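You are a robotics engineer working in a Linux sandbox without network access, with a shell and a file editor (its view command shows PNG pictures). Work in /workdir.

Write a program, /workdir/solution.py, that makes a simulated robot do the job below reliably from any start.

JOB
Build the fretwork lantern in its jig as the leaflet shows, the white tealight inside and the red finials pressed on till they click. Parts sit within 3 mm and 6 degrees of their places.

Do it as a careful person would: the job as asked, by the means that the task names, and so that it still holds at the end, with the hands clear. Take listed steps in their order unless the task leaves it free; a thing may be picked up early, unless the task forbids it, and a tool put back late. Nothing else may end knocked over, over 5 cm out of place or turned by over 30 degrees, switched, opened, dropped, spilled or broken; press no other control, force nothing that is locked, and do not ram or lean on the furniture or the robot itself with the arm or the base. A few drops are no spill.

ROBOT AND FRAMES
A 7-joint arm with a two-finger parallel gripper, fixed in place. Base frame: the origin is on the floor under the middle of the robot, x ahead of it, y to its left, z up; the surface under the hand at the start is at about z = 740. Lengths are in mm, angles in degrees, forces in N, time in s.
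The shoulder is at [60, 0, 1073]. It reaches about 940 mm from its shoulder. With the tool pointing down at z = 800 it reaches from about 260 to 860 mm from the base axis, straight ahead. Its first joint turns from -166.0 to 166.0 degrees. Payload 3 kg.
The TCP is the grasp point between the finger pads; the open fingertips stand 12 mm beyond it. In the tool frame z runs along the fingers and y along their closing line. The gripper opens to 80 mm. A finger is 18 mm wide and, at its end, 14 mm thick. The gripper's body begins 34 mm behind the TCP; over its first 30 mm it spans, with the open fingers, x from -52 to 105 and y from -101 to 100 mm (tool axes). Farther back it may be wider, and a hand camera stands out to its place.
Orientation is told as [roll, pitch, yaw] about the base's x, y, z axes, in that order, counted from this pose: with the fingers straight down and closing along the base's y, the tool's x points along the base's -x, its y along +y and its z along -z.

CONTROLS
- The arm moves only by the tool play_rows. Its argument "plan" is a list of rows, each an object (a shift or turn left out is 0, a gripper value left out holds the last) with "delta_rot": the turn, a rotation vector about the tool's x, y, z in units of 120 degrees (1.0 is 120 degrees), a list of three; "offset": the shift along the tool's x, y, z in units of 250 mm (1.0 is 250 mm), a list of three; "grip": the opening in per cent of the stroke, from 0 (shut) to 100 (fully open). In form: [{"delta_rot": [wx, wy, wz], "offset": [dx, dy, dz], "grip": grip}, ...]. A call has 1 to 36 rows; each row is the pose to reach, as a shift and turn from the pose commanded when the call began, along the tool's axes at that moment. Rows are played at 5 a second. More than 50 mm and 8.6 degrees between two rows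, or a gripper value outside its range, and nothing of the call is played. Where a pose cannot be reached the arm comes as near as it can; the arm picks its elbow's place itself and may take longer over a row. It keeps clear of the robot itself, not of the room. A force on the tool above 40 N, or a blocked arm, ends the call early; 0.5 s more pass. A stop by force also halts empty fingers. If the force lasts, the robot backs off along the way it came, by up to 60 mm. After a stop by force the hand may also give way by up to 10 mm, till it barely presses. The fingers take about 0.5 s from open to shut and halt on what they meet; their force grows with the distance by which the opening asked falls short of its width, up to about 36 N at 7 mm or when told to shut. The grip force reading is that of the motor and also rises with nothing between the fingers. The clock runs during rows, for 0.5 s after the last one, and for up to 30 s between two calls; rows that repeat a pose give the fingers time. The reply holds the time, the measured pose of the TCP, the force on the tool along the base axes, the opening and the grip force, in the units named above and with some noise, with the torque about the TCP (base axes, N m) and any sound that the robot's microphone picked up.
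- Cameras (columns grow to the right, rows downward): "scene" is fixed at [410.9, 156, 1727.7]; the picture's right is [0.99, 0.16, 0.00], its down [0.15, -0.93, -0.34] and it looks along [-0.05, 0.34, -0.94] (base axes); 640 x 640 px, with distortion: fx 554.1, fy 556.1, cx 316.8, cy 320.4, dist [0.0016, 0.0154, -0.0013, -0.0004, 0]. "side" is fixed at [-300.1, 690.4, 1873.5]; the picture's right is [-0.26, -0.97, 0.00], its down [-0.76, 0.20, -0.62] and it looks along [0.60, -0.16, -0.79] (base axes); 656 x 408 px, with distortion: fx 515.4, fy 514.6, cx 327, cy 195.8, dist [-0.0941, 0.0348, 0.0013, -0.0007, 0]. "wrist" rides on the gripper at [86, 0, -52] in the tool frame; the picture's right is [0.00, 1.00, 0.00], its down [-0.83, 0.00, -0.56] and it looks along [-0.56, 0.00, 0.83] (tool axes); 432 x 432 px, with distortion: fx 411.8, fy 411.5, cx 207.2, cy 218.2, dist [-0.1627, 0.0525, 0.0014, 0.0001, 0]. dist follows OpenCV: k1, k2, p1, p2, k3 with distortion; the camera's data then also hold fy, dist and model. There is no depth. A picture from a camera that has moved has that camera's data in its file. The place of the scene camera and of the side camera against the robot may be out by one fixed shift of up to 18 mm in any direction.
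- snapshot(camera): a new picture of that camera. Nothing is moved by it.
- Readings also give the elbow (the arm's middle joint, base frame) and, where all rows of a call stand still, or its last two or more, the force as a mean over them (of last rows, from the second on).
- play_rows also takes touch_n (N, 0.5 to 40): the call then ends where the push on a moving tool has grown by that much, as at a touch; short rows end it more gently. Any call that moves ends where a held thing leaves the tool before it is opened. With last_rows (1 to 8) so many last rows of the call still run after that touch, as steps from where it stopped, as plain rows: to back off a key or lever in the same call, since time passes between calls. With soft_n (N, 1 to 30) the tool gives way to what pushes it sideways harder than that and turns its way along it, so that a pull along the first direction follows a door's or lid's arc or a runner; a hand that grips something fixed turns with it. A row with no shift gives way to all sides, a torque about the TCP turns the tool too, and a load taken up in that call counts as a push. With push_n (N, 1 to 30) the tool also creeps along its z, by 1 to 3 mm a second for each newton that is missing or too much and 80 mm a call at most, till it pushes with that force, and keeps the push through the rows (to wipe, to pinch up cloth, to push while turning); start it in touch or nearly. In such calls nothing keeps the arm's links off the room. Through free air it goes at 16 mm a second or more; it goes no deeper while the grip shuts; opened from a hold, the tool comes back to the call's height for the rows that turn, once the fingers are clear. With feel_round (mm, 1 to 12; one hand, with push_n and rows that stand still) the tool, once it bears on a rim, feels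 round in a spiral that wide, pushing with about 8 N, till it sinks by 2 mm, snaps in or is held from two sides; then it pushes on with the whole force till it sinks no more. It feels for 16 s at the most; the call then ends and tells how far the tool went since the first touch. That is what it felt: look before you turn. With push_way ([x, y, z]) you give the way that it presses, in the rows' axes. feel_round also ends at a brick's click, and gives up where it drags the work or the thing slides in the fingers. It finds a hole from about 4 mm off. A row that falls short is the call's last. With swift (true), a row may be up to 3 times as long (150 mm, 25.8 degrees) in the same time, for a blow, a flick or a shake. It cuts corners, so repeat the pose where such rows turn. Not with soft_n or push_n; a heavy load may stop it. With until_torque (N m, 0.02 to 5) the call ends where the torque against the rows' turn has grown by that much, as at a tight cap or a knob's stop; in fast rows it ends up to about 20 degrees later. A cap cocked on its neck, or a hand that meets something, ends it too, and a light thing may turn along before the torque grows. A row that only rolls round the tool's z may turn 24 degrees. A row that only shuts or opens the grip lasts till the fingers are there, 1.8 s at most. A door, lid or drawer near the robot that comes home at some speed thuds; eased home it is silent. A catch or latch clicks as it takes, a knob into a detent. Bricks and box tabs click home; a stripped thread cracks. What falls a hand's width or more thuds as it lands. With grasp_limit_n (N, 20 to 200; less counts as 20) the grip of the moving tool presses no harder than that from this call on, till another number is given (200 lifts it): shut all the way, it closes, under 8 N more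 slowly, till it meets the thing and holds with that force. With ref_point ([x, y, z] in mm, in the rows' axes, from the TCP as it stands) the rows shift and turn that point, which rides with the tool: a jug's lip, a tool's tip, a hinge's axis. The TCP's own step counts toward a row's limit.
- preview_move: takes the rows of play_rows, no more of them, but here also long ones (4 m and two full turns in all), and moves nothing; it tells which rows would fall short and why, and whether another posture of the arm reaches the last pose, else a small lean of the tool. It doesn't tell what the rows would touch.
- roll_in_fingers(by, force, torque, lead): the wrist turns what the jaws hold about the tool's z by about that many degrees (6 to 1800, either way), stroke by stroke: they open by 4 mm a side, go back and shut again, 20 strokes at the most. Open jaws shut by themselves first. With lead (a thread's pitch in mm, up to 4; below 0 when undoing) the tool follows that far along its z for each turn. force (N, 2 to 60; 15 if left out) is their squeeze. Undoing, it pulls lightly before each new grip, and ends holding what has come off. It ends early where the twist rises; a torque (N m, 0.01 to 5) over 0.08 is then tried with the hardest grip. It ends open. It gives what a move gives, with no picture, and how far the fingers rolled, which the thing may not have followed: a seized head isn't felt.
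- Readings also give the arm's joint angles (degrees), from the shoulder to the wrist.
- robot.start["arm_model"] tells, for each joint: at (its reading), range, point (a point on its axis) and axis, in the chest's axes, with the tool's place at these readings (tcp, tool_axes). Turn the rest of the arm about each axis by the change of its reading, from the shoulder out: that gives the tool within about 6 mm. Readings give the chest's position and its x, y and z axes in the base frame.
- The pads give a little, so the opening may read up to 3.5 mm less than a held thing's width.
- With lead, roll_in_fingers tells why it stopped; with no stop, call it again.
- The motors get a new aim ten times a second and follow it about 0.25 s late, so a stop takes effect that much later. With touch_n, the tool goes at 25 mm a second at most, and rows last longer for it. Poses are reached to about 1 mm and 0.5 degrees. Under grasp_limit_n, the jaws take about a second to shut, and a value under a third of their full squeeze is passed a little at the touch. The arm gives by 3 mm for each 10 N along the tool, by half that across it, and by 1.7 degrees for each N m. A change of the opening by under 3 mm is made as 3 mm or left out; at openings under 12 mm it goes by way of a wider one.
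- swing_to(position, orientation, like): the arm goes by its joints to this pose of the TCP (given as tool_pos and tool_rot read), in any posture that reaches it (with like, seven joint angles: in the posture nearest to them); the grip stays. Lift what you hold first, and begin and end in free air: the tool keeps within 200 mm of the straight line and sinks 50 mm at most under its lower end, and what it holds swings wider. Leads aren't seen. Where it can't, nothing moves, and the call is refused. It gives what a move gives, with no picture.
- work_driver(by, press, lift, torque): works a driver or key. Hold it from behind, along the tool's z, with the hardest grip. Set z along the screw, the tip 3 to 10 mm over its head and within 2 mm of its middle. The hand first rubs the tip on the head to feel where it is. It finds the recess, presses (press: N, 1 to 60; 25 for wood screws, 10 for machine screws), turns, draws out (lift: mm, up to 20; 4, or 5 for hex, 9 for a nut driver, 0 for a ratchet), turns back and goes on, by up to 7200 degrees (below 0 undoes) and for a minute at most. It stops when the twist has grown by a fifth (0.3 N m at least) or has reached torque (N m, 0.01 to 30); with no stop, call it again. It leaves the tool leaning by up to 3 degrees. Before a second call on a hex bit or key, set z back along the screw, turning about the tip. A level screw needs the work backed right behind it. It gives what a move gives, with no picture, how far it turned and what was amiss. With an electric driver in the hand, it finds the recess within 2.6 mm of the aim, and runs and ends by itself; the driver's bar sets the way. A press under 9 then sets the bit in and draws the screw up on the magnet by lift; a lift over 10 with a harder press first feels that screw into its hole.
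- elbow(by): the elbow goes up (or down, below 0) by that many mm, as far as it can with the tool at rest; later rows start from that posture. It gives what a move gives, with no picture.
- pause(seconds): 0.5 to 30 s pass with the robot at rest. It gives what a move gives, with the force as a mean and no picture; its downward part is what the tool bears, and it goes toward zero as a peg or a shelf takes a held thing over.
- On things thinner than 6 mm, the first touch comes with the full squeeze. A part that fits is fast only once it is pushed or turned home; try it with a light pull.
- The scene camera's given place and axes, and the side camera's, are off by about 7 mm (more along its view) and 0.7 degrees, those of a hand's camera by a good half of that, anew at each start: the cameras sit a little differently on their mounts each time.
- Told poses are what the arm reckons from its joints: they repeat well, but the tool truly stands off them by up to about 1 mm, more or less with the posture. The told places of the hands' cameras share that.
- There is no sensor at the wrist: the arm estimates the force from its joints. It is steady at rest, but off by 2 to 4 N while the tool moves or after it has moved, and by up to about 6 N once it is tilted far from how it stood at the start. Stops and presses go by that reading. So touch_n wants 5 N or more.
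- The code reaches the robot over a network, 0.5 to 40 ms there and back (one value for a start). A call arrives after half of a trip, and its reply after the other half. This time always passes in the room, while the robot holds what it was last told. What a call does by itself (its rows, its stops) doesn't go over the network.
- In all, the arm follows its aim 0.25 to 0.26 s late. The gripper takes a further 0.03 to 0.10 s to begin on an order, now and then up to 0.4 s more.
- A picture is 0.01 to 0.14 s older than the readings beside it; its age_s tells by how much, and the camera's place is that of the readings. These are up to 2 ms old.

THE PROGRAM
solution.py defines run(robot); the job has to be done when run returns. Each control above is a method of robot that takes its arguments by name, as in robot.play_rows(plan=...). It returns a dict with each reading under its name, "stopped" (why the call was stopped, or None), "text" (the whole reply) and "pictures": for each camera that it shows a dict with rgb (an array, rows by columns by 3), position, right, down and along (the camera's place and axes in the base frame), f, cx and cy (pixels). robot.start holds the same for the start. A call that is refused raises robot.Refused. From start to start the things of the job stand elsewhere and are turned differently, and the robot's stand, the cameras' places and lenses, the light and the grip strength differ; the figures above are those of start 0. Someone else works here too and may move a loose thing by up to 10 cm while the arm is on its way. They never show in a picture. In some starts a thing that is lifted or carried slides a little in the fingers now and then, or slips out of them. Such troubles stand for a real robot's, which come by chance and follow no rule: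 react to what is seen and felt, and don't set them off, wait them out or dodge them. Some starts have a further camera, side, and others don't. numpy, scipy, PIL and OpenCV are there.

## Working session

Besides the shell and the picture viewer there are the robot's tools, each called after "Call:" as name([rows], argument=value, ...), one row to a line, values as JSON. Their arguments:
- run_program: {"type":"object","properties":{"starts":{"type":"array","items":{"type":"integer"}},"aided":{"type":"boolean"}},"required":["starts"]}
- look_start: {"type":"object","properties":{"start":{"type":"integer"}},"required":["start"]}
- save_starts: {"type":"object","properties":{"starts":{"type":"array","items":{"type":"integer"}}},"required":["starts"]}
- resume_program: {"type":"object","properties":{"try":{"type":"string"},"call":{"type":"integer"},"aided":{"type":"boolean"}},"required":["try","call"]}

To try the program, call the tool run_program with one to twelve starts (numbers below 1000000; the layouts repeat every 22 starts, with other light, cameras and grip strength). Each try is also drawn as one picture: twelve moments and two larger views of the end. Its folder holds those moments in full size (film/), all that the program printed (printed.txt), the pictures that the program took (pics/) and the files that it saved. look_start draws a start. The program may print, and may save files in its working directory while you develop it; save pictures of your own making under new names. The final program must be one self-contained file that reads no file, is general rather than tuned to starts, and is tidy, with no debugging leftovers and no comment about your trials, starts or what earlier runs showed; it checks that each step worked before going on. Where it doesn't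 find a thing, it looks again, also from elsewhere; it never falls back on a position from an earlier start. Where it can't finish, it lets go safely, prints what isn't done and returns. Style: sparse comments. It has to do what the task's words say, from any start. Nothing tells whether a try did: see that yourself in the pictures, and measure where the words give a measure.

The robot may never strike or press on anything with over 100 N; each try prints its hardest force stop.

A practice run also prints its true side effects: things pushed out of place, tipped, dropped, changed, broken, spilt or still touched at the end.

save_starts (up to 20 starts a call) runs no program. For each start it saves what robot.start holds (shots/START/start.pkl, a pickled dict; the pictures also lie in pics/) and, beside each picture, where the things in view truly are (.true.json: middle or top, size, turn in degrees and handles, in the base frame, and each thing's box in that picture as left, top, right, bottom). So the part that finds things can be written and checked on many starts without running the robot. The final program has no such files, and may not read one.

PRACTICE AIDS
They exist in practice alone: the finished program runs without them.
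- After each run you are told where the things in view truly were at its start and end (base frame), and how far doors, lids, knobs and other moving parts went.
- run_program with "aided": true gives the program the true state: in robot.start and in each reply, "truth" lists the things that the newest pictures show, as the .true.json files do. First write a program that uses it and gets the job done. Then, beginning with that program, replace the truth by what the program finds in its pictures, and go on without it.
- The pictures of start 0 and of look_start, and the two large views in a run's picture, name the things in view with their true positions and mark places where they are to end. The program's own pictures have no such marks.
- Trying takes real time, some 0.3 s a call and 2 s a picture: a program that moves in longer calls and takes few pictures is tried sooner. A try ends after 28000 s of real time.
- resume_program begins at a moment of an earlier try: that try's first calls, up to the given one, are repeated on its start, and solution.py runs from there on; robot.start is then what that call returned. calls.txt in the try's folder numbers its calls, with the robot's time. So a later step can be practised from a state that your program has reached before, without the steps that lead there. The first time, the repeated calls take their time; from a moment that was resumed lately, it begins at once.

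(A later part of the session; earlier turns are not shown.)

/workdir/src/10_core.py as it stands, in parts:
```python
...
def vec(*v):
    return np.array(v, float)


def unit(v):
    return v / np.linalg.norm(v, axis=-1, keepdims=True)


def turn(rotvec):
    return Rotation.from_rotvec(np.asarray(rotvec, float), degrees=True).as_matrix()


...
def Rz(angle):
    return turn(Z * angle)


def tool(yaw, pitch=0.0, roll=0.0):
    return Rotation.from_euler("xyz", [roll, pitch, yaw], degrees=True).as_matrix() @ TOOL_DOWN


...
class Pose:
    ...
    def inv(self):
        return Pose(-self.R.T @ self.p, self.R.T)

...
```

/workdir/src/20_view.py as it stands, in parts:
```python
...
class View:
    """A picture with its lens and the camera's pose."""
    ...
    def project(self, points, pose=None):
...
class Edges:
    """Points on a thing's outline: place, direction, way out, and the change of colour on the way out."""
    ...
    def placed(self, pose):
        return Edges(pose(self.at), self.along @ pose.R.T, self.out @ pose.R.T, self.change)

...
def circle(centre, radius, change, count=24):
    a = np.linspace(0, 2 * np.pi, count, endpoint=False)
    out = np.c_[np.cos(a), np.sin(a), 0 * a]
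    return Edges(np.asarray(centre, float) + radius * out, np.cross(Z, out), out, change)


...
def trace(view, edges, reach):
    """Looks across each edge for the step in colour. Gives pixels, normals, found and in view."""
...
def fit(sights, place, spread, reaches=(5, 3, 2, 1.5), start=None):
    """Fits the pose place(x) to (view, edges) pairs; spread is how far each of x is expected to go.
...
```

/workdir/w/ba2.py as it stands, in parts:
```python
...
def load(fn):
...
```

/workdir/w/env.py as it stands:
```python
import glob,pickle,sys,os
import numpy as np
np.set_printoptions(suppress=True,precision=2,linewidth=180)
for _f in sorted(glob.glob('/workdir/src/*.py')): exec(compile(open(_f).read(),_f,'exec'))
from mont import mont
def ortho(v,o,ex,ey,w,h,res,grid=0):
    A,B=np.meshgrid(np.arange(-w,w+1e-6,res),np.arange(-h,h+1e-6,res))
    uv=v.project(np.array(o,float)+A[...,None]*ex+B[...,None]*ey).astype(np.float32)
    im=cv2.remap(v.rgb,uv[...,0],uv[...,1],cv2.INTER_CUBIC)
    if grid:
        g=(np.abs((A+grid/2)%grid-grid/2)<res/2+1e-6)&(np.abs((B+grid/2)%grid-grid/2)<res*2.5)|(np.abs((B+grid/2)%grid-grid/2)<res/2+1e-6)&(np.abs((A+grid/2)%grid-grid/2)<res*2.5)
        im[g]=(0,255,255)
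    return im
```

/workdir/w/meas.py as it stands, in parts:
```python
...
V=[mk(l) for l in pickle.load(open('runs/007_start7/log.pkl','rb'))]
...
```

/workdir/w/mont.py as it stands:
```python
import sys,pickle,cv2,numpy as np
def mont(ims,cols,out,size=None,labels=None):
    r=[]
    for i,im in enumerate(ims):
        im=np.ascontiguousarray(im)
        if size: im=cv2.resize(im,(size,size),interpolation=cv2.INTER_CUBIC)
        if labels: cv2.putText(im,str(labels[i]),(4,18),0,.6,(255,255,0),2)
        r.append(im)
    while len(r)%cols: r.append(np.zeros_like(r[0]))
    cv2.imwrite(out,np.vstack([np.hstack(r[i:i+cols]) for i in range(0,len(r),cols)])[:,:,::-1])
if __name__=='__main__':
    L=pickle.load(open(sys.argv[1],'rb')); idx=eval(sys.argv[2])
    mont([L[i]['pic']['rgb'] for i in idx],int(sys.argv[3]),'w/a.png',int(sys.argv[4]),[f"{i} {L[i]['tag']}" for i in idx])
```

View /workdir/w/a.png

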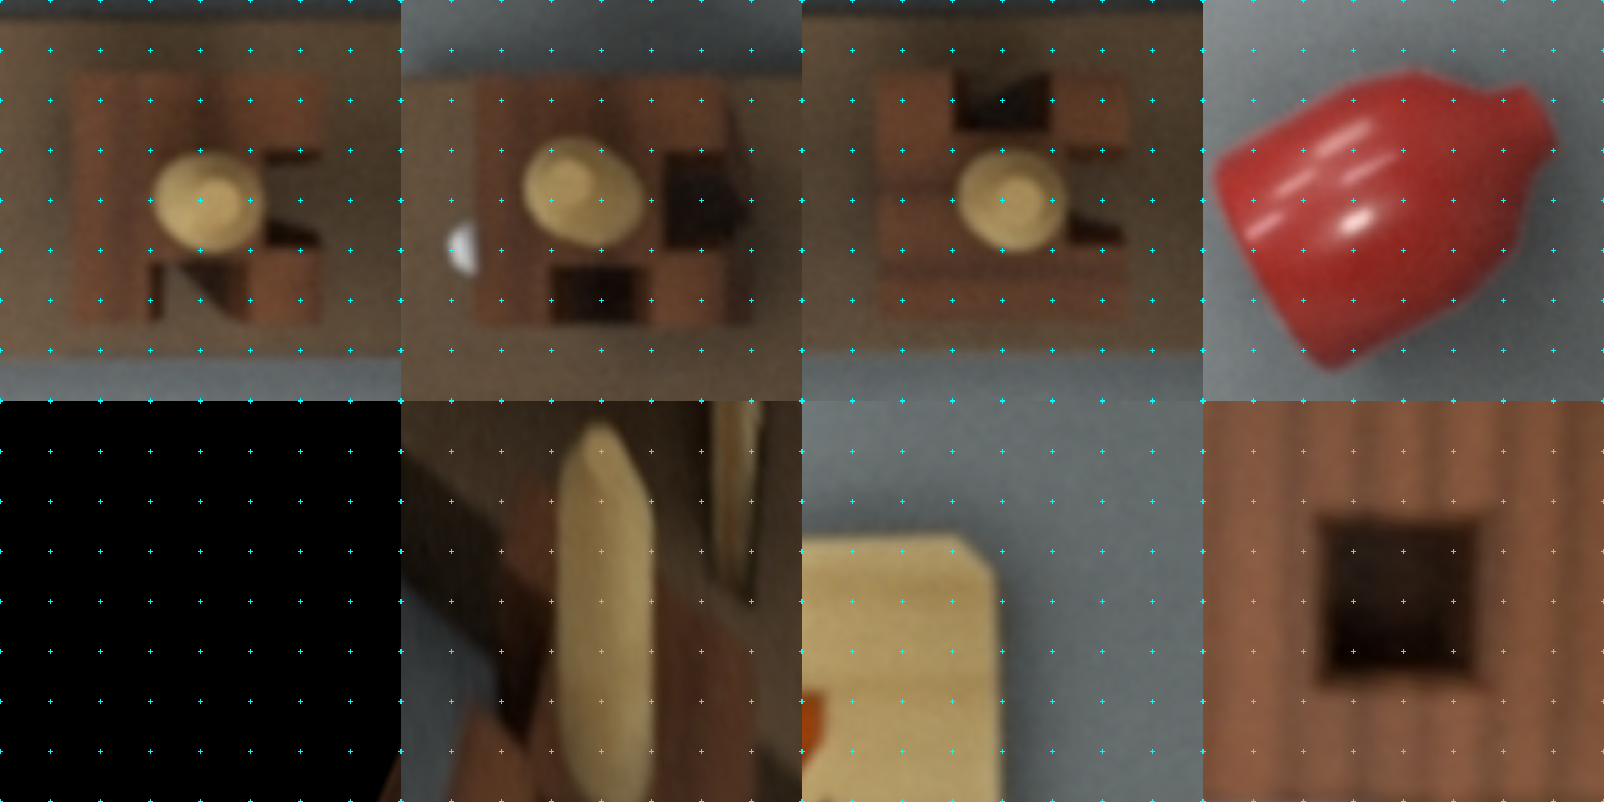

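View /workdir/w/m0.png

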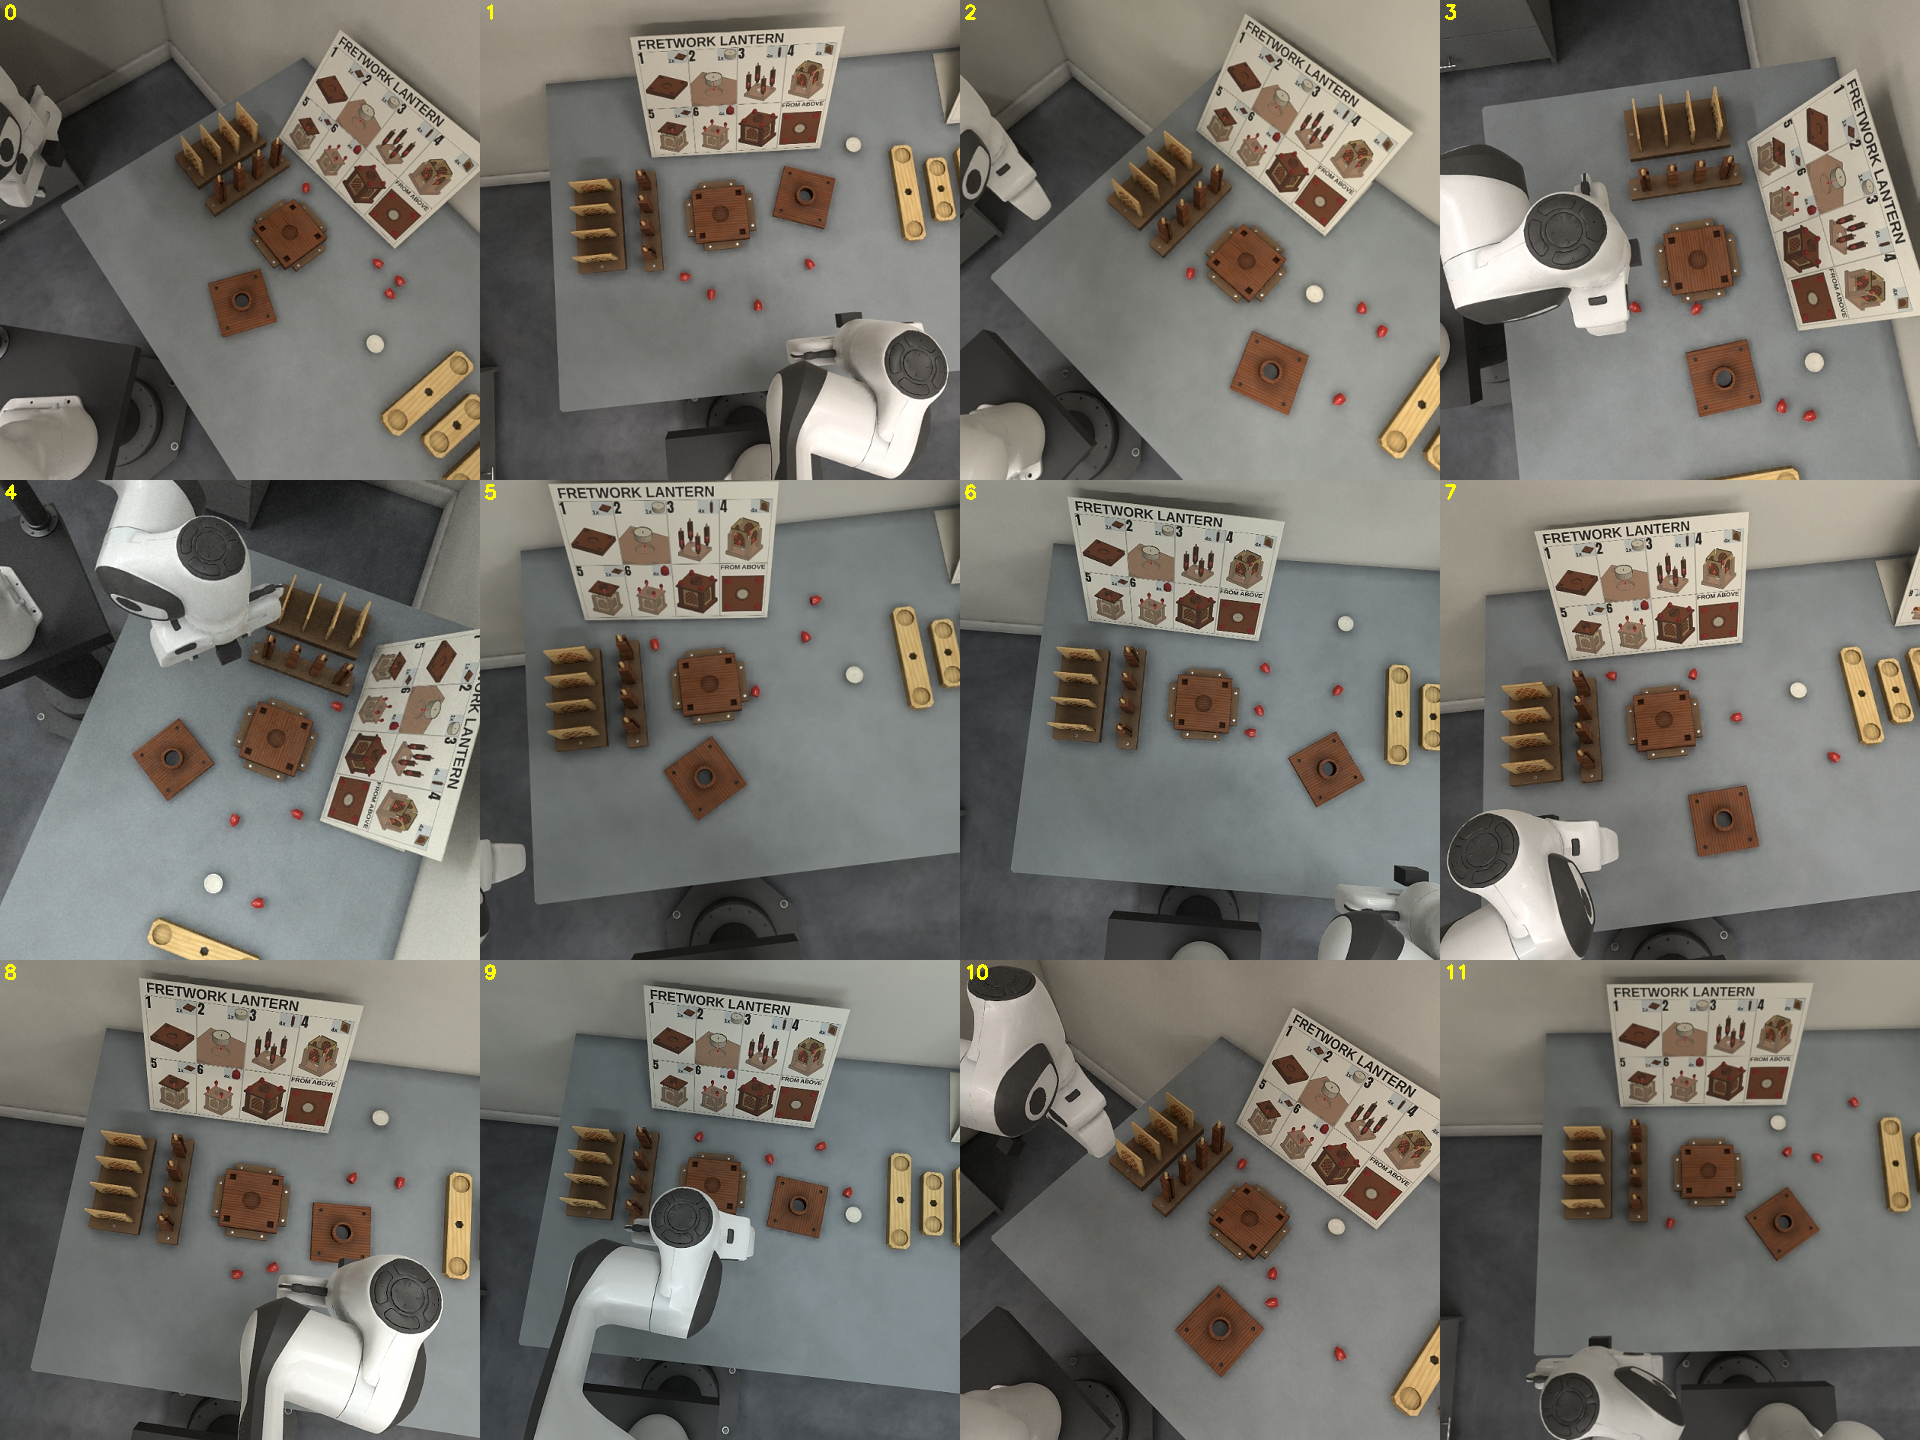

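View /workdir/w/m1.png

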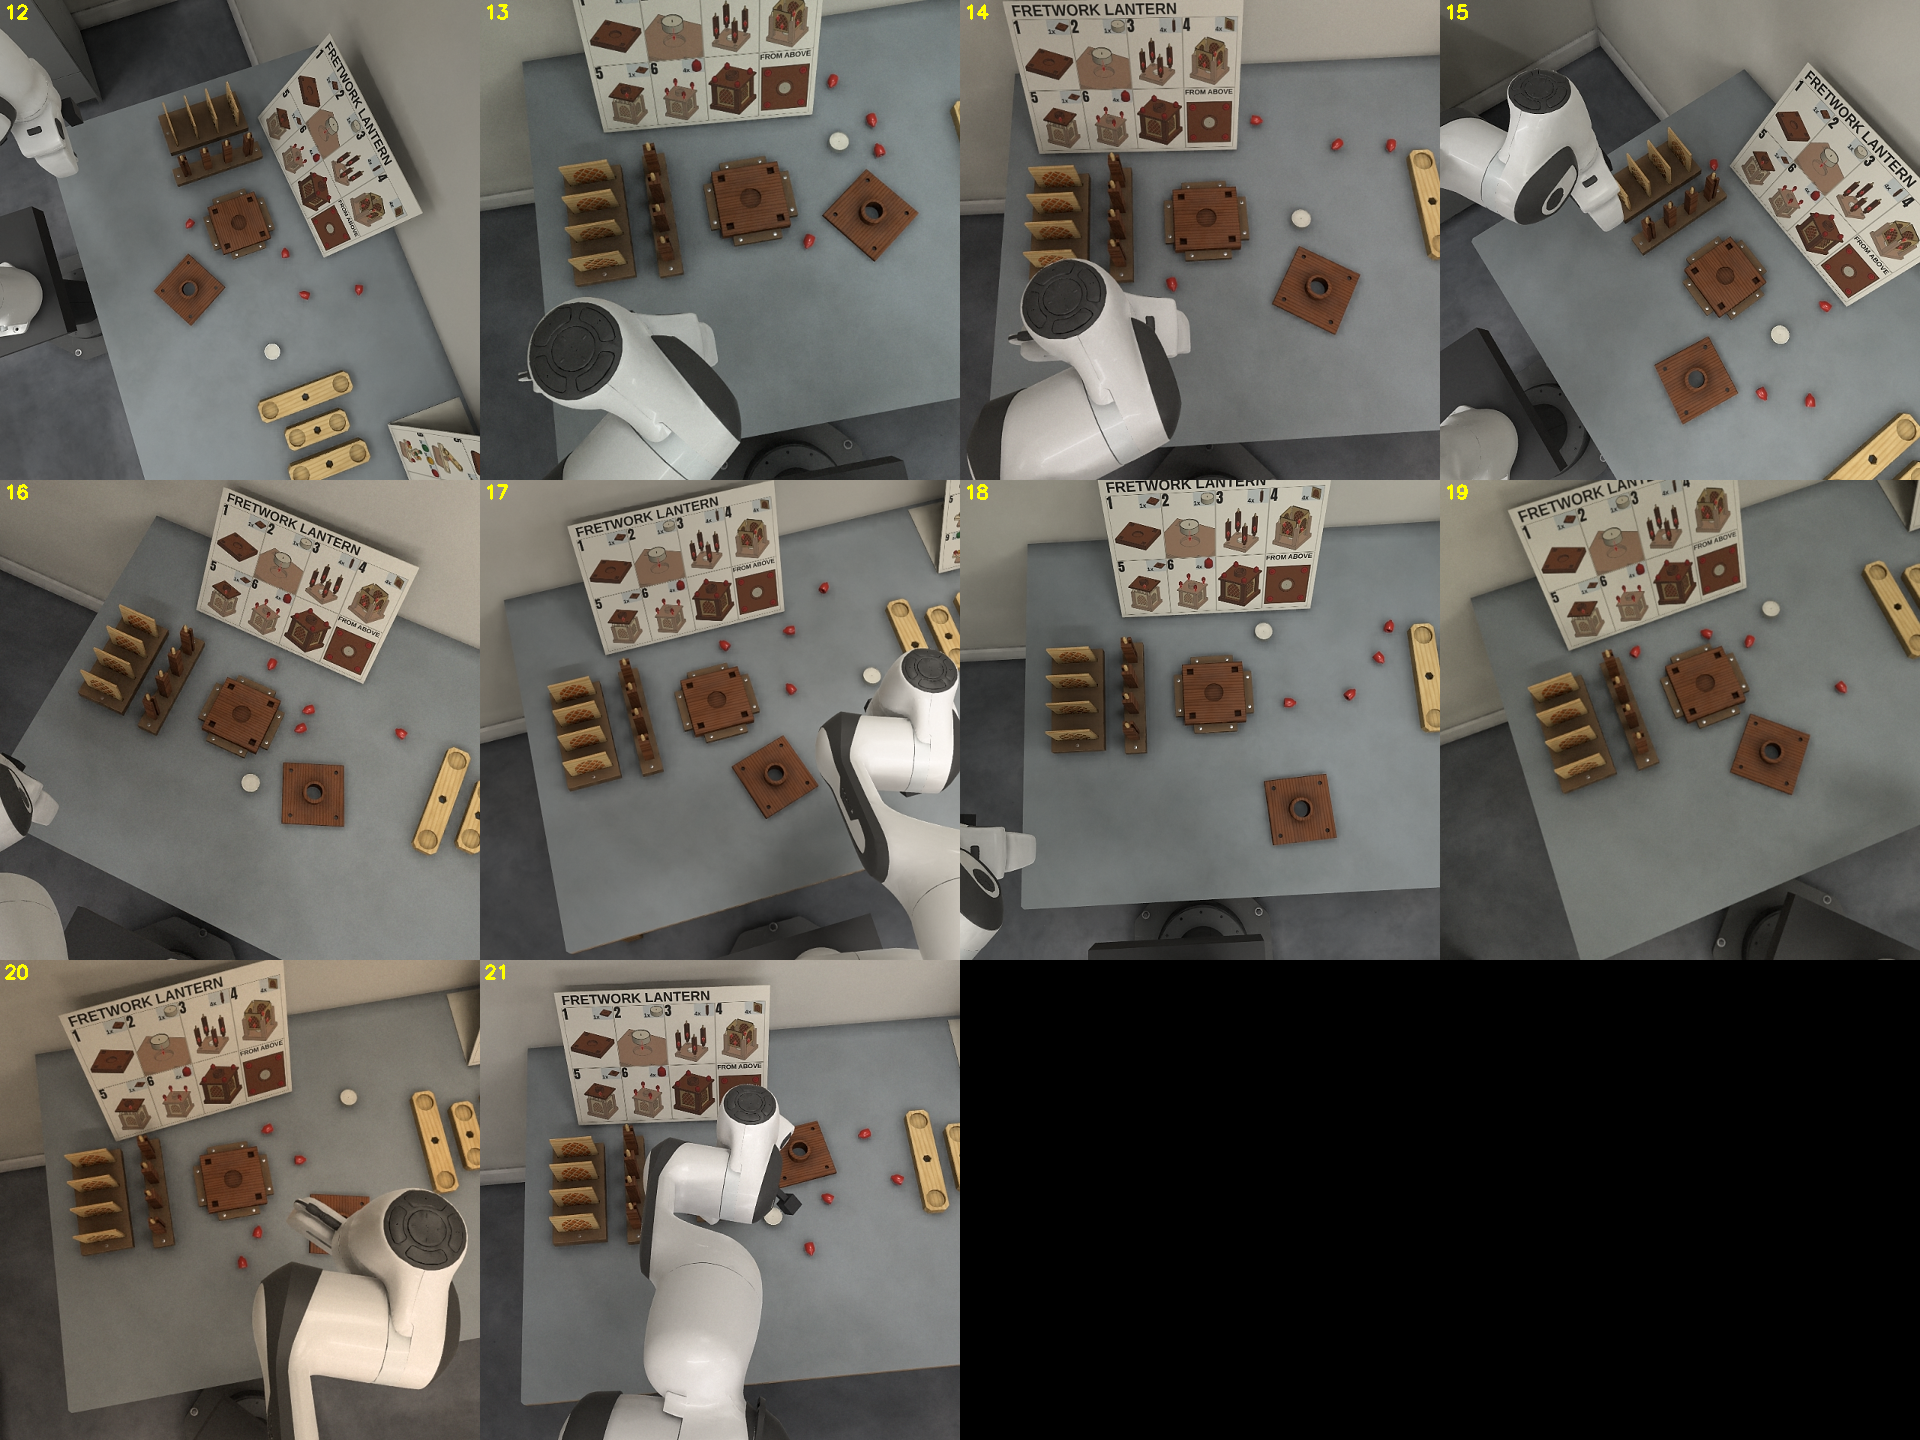

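```bash
cd /workdir && cat > w/t.py <<'E'
from env import *
L=pickle.load(open('runs/008_start18/log.pkl','rb'))
ims=[]
for l,(ex,ey) in zip(L,((X,Z),(Y,Z))):
    v=View(l['pic']); r,p,y=l['last']['tool_rot']; H=Pose(l['last']['tool_pos'],tool(y,p,r))
    print(H.p,H.R,v.pose.p)
    im=ortho(v,H([0,0,-130]),H.R@ex,H.R@ey,160,170,.4,grid=20)
    ims.append(im)
cv2.imwrite('w/a.png',np.hstack(ims)[:,:,::-1])
E
python3 w/t.py; cat w/meas.py | head -50; cat w/fing.py | head -40
```

```text
[ 760.4   39.6 1249.9] [[ 0.  0.  1.]
 [ 1. -0. -0.]
 [ 0.  1. -0.]] [ 392.   -23.2 1804.1]
[ 760.7   39.7 1250. ] [[ 0. -0.  1.]
 [-0. -1. -0.]
 [ 1. -0. -0.]] [ 392.   -23.2 1804.1]
from env import *
st=pickle.load(open('shots/7/start.pkl','rb')); ch=Chain(st)
mount=MOUNT.nudged(vec(2.81,2.69,4.41,-.01,.34,-.35)); je=vec(0,-.04,-.03,-.07,-.03,.08,0)
def mk(l):
    v=View(l['pic']); told=Pose(l['last']['tool_pos'],v.pose.R@MOUNT.R.T); j=[a[0] for a in ch.forward(l['last']['joint angles'])[2:]]
    v.hand=Arm.corrected(told,j,je); v.pose=v.hand@mount
    for side in (1,-1):
        inner=side*(l['last']['width']/2-1.5); v.cover(v.hand(corners([-10,inner,-12],[10,inner+side*17,11])))
    return v
V=[mk(l) for l in pickle.load(open('runs/007_start7/log.pkl','rb'))]
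VB=[mk(l) for l in pickle.load(open('runs/005_start7/log.pkl','rb'))][:26]
def free(views,model,x,reaches=(6,3,2,1.5,1.5)):
    x=np.array(x,float)
    for reach in reaches:
        M=[]
        for v in views:
            e,m=model(x,v); f,n,ok,_=trace(v,e,reach); M.append((v,f,n,ok&m))
        r=least_squares(lambda x:np.concatenate([((v.project(model(x,v)[0].at)-f)*n).sum(1)[ok] for v,f,n,ok in M]),x,loss='cauchy',f_scale=.4); x=r.x
    return x,np.median(np.abs(r.fun)).round(2),len(r.fun)
WOOD=(-1,0,.8); ANY=(0,0,0)
def sq(c,h,z,yaw,ch,n=30,hy=None):
    hy=hy or h
    e=oblong([0,0,0],50,50,ch,step=100/n,trim=8); e=Edges(e.at*vec(h/50,hy/50,1),e.along,e.out,e.change); return e.placed(Pose([c[0],c[1],z],Rz(yaw)))
def away(e,v,t=-.02): return e,e.facing(v.pose.p)<t
def toward(e,v,t=.02): return e,e.facing(v.pose.p)>t
def allv(e,v): return e,np.ones(len(e),bool)
if __name__=='__main__':
    print('roof top away',free(V[:5],lambda x,v:away(sq(x,x[2],x[3],x[4],WOOD),v),[430,-162,65,748,3]))
    print('roof bottom toward',free(V[:5],lambda x,v:toward(sq(x,x[2],740,x[3],WOOD),v,.1),[430,-162,65,3]))
    print('roof holes',free(V[:5],lambda x,v:allv(sum(circle(Pose([x[0],x[1],x[3]],Rz(x[4]))([i*x[5],j*x[5],0]),x[2],(1,0,0),16) for i in(1,-1) for j in (1,-1)),v),[430,-162,4,748,3,48]))
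    print('chimney inner',free(V[:5],lambda x,v:toward(circle([x[0],x[1],x[3]],x[2],(1,0,-.3),48),v,-2),[430,-162,16,770]))
    print('chimney outer',free(V[:5],lambda x,v:allv(circle([x[0],x[1],770],x[2],ANY,48),v),[430,-162,21.5],(3,2,1.5)))
    print('tea top',free(V[5:9],lambda x,v:allv(circle([x[0],x[1],x[3]],x[2],(-1,-1,-.5),48),v),[702,-378,19,755]))
    print('base away',free(VB,lambda x,v:away(sq(x,x[2],x[3],x[4],(-1,0,.7)),v),[665,-60,65,762,0]))
    print('base away lum',free(VB,lambda x,v:away(sq(x,x[2],x[3],x[4],ANY),v),[665,-60,65,762,0],(3,2,1.5)))
    print('socket',free(VB,lambda x,v:allv(sum(sq(Pose([x[0],x[1],0],Rz(x[4]))([i*x[5],j*x[5],0]),x[2],x[3],x[4],(1,0,0),5) for i in(1,-1) for j in (1,-1)),v),[665,-60,6.5,761,0,48]))
    print('screws',free(VB,lambda x,v:allv(sum(circle(Pose([x[0],x[1],x[3]],Rz(x[4]))([i*a,j*b,0]),x[2],(.7,0,-1),16) for i in(1,-1) for j in (1,-1) for a,b in((x[5],x[6]),(x[6],x[5]))),v),[665,-60,3.5,752,0,75,33]))
    W=V[13:23]+VB
    for p in([556,110,762],[774,110,762],[561,230,762],[769,230,762]): print('rack screw',free(W,lambda x,v:allv(circle(x[:3],3.5,(.7,0,-1),16),v),p,(7,4,2,1.5)))
    print('postrack',free(W,lambda x,v:away(sq(x,x[2],x[3],0,(-1,0,1),hy=x[4]),v),[665,110,122,762,20],(8,5,3,2)))
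    print('panelrack',free(W,lambda x,v:away(sq(x,x[2],x[3],0,(-1,0,1),hy=x[4]),v),[665,230,116,762,58],(8,5,3,2)))
    ims=[ortho(V[13],[581,110,862],X,-Y,16,16,.08,4),ortho(V[15],[581,110,862],X,-Y,16,16,.08,4),ortho(V[14],[637,110,862],X,-Y,16,16,.08,4),
      ortho(V[10],[655,-224,750],Rz(65)@X,-Rz(65)@Y,16,16,.08,4),
      ortho(V[18],[581,110,872],Y,-Z,16,16,.08,4),ortho(V[17],[581,110,872],Rz(60)@Y,-Z,16,16,.08,4),
      ortho(V[26],[562+42,-369+45,744],X,-Y,16,16,.08,4),ortho(VB[1],[617,-108,762],X,-Y,16,16,.08,4)]
    mont(ims,4,'w/a.png')
from geo import *
R0=np.diag([-1.,1,-1])
def rpy(r,p,y): return Rot.from_euler('xyz',[r,p,y],degrees=True).as_matrix()@R0
def seg(a,b,o,n=12):
    a=np.array(a,float);b=np.array(b,float);u=np.linspace(0,1,n)[:,None]
    return a+(b-a)*u,np.tile((b-a)/np.linalg.norm(b-a),(n,1)),np.tile(np.array(o,float),(n,1))
for fn in ['runs/005_start1','runs/005_start7','runs/005_start4']:
    cams,B,Y,mk,x=calib(fn)
    LL=pickle.load(open(fn+'/log.pkl','rb'))
    ps=[];Rs=[]
    for l in LL:
        c=Cam(l['pic']);R=rpy(*l['last']['tool_rot']);ps.append(R.T@(c.p0-l['last']['tool_pos']));Rs.append(R.T@c.R0)
    p=np.mean(ps,0);Rm=Rot.from_matrix(Rs).mean()
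    print('mount',p.round(3),np.std(ps,0).round(2),Rm.as_matrix().round(4).tolist(),(Rot.from_matrix(Rs)*Rm.inv()).as_rotvec(degrees=True).std(0).round(3))
    cs=[]
    for l in LL:
        if l['tag']=='grip':
            c=Cam(l['pic']); c.p0=p;c.R0=Rm.as_matrix();c.set(x[:6]);c.w=l['last']['width'];cs.append(c)
    def model(x,c):
        h=c.w/2;o=[]
        for s in(1,-1):
            o.append(seg([x[0],s*(h+x[1]),-2],[x[0],s*(h+x[1]+x[2]),8.5],[0,s,0]))
            o.append(seg([x[0],s*(h+3),x[3]],[x[0],s*(h+7.5),x[3]],[0,0,1],6))
        P,T,O=cat(o); return P@Rz(x[5]).T+[0,x[4],0],T,O
    xx=np.array([8.7,9,0,12,0,0])
    for reach in(8,4,2,2):
        M=[(c,)+find(c,*model(xx,c),[1,1,1],reach) for c in cs]
        f=lambda x:np.concatenate([((c.proj(model(x,c)[0])-q)*n).sum(1)[ok] for c,q,n,ok in M])
        r=least_squares(f,xx,loss='cauchy',f_scale=.4); xx=r.x
    print('finger',xx.round(2),np.median(np.abs(r.fun)).round(2),len(r.fun),[c.w for c in cs])
```

View /workdir/w/a.png

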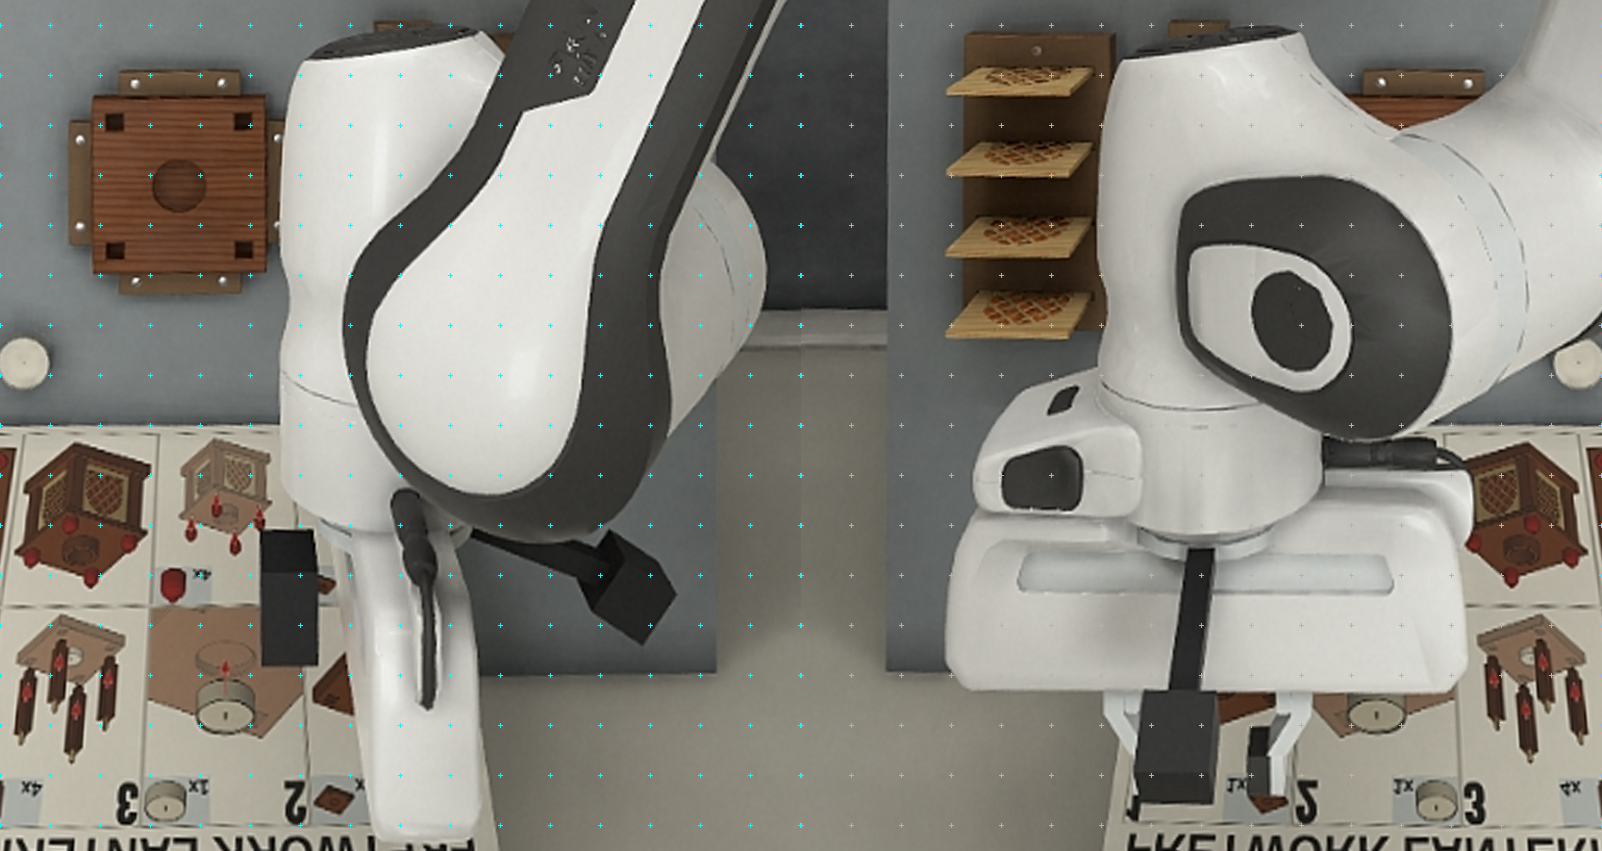

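```bash
cd /workdir && cat >> src/20_view.py <<'E'


def lathe(*profile):
    """Points round the z axis for (radius, height) pairs."""
    return np.vstack([circle([0, 0, z], r, 0, 48).at for r, z in profile])


def silhouette(pieces, eye, change, step=2.0):
    """The outline of convex pieces, each given by its points, as seen from the eye."""
    ahead = unit(np.vstack(pieces).mean(0) - eye)
    across = np.linalg.svd(ahead[None])[2][1:]

    def flat(points):
        return (500 * ((points - eye) @ across.T) / ((points - eye) @ ahead)[:, None]).astype(np.float32)

    rims = [piece[cv2.convexHull(flat(piece), returnPoints=False)[:, 0]] for piece in pieces]
    outline = []
    for rim in rims:
        sides = np.roll(rim, -1, 0) - rim
        ends = np.cumsum(np.linalg.norm(np.cross(sides, ahead), axis=1))
        marks = np.arange(step / 2, ends[-1], step)
        i = np.searchsorted(ends, marks)
        at = rim[i] + sides[i] * (1 - (ends[i] - marks) / np.diff(ends, prepend=0)[i])[:, None]
        out = unit(np.cross(sides[i], at - eye))
        out *= np.sign(((at - rim.mean(0)) * out).sum(1))[:, None]
        free = np.ones(len(at), bool)
        for other in (flat(other) for other in rims if other is not rim):
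            free &= [cv2.pointPolygonTest(other, uv.tolist(), True) < -0.5 for uv in flat(at)]
        outline.append(Edges(at, np.cross(out, unit(at - eye)), out, change)[free])
    return sum(outline)
E
cat > w/t.py <<'E'
from meas import *
RED=(-1,1.3,0)
def lying(x): return Pose([x[0],x[1],750+x[3]],Rz(x[2])@turn(Y*(90+x[4])))@Pose([0,0,-12.5])
prof=[(9.5,0),(10,9),(10,12),(8.7,16),(6.8,19.5),(3.4,22.3)]
knob=[(3.4,22.3),(2.6,25)]
x0=vec(655,-224,95,0,0)
def pl(d): return lying(x0+d)
for it in range(3):
    P=lying(x0); S=[(v,silhouette([lathe(*prof),lathe(*knob)],P.inv()(v.pose.p),RED,1)) for v in V[9:13]]
    d,sh=fit(S,pl,[10,10,20,3,10],(8,5,3,2)); x0=x0+d; print(x0,sh)
P=lying(x0)
ims=[]
for v in V[9:13]:
    e=silhouette([lathe(*prof),lathe(*knob)],P.inv()(v.pose.p),RED,.7)
    f,n,ok,_=trace(v,e.placed(P),2)
    ray=unit(P([0,0,12])-v.pose.p); ey=unit(np.cross(ray,P.R[:,2])); 
    im=ortho(v,P([0,0,12]),np.cross(ey,ray),ey,16,16,.08,4)
    ims.append(im)
    uv=v.project(P(e.at)); off=((f-uv)*n).sum(1)*np.linalg.norm(P.p-v.pose.p)/411
    print(ray@P.R[:,2],[(z,round(float(np.mean(off[ok&(abs(e.at[:,2]-z)<.8)&(abs(e.out[:,2])<.9)])),2)) for z in range(1,25,2)], off[ok&(e.out[:,2]<-.9)].mean(), off[ok&(e.out[:,2]>.9)].mean())
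for i,a in((17,60),(16,0),(18,0),(13,0)):
    v=V[i]; c=vec(581,110,872); ray=unit(c-v.pose.p); ey=unit(np.cross(ray,Z)); ims.append(ortho(v,c,ey,-Z,16,16,.08,4))
mont(ims,4,'w/a.png')
E
python3 w/t.py 2>&1 | grep -v Warn
```

```text
  print(ray@P.R[:,2],[(z,round(float(np.mean(off[ok&(abs(e.at[:,2]-z)<.8)&(abs(e.out[:,2])<.9)])),2)) for z in range(1,25,2)], off[ok&(e.out[:,2]<-.9)].mean(), off[ok&(e.out[:,2]>.9)].mean())
  ret = ret.dtype.type(ret / rcount)
  return _methods._mean(a, axis=axis, dtype=dtype,
[ 654.44 -223.48   94.45   -0.18   -0.82] 0.8842443729903537
[ 654.44 -223.48   94.43   -0.18   -0.82] 0.8814102564102564
[ 654.44 -223.48   94.43   -0.17   -0.78] 0.8717948717948718
0.02497751532756201 [(1, 0.03), (3, 0.08), (5, 0.01), (7, -0.13), (9, -0.24), (11, -0.25), (13, -0.09), (15, -0.0), (17, 0.12), (19, -0.31), (21, -0.37), (23, 0.08)] 0.2680138498716795 -0.24488924862619424
-0.060973445621997205 [(1, 0.01), (3, 0.05), (5, -0.07), (7, -0.15), (9, -0.22), (11, -0.22), (13, -0.06), (15, 0.01), (17, 0.24), (19, -0.12), (21, -0.11), (23, 0.22)] -0.06456679138219351 0.12352385561284625
-0.3560361615116142 [(1, -0.05), (3, -0.1), (5, -0.26), (7, -0.25), (9, -0.36), (11, -0.29), (13, -0.13), (15, -0.06), (17, 0.09), (19, -0.51), (21, -0.4), (23, 0.13)] nan -0.442695247697811
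0.5765004248285158 [(1, 0.2), (3, 0.2), (5, -0.08), (7, -0.15), (9, -0.22), (11, -0.25), (13, 0.02), (15, 0.07), (17, 0.16), (19, 0.05), (21, nan), (23, nan)] nan nan
```

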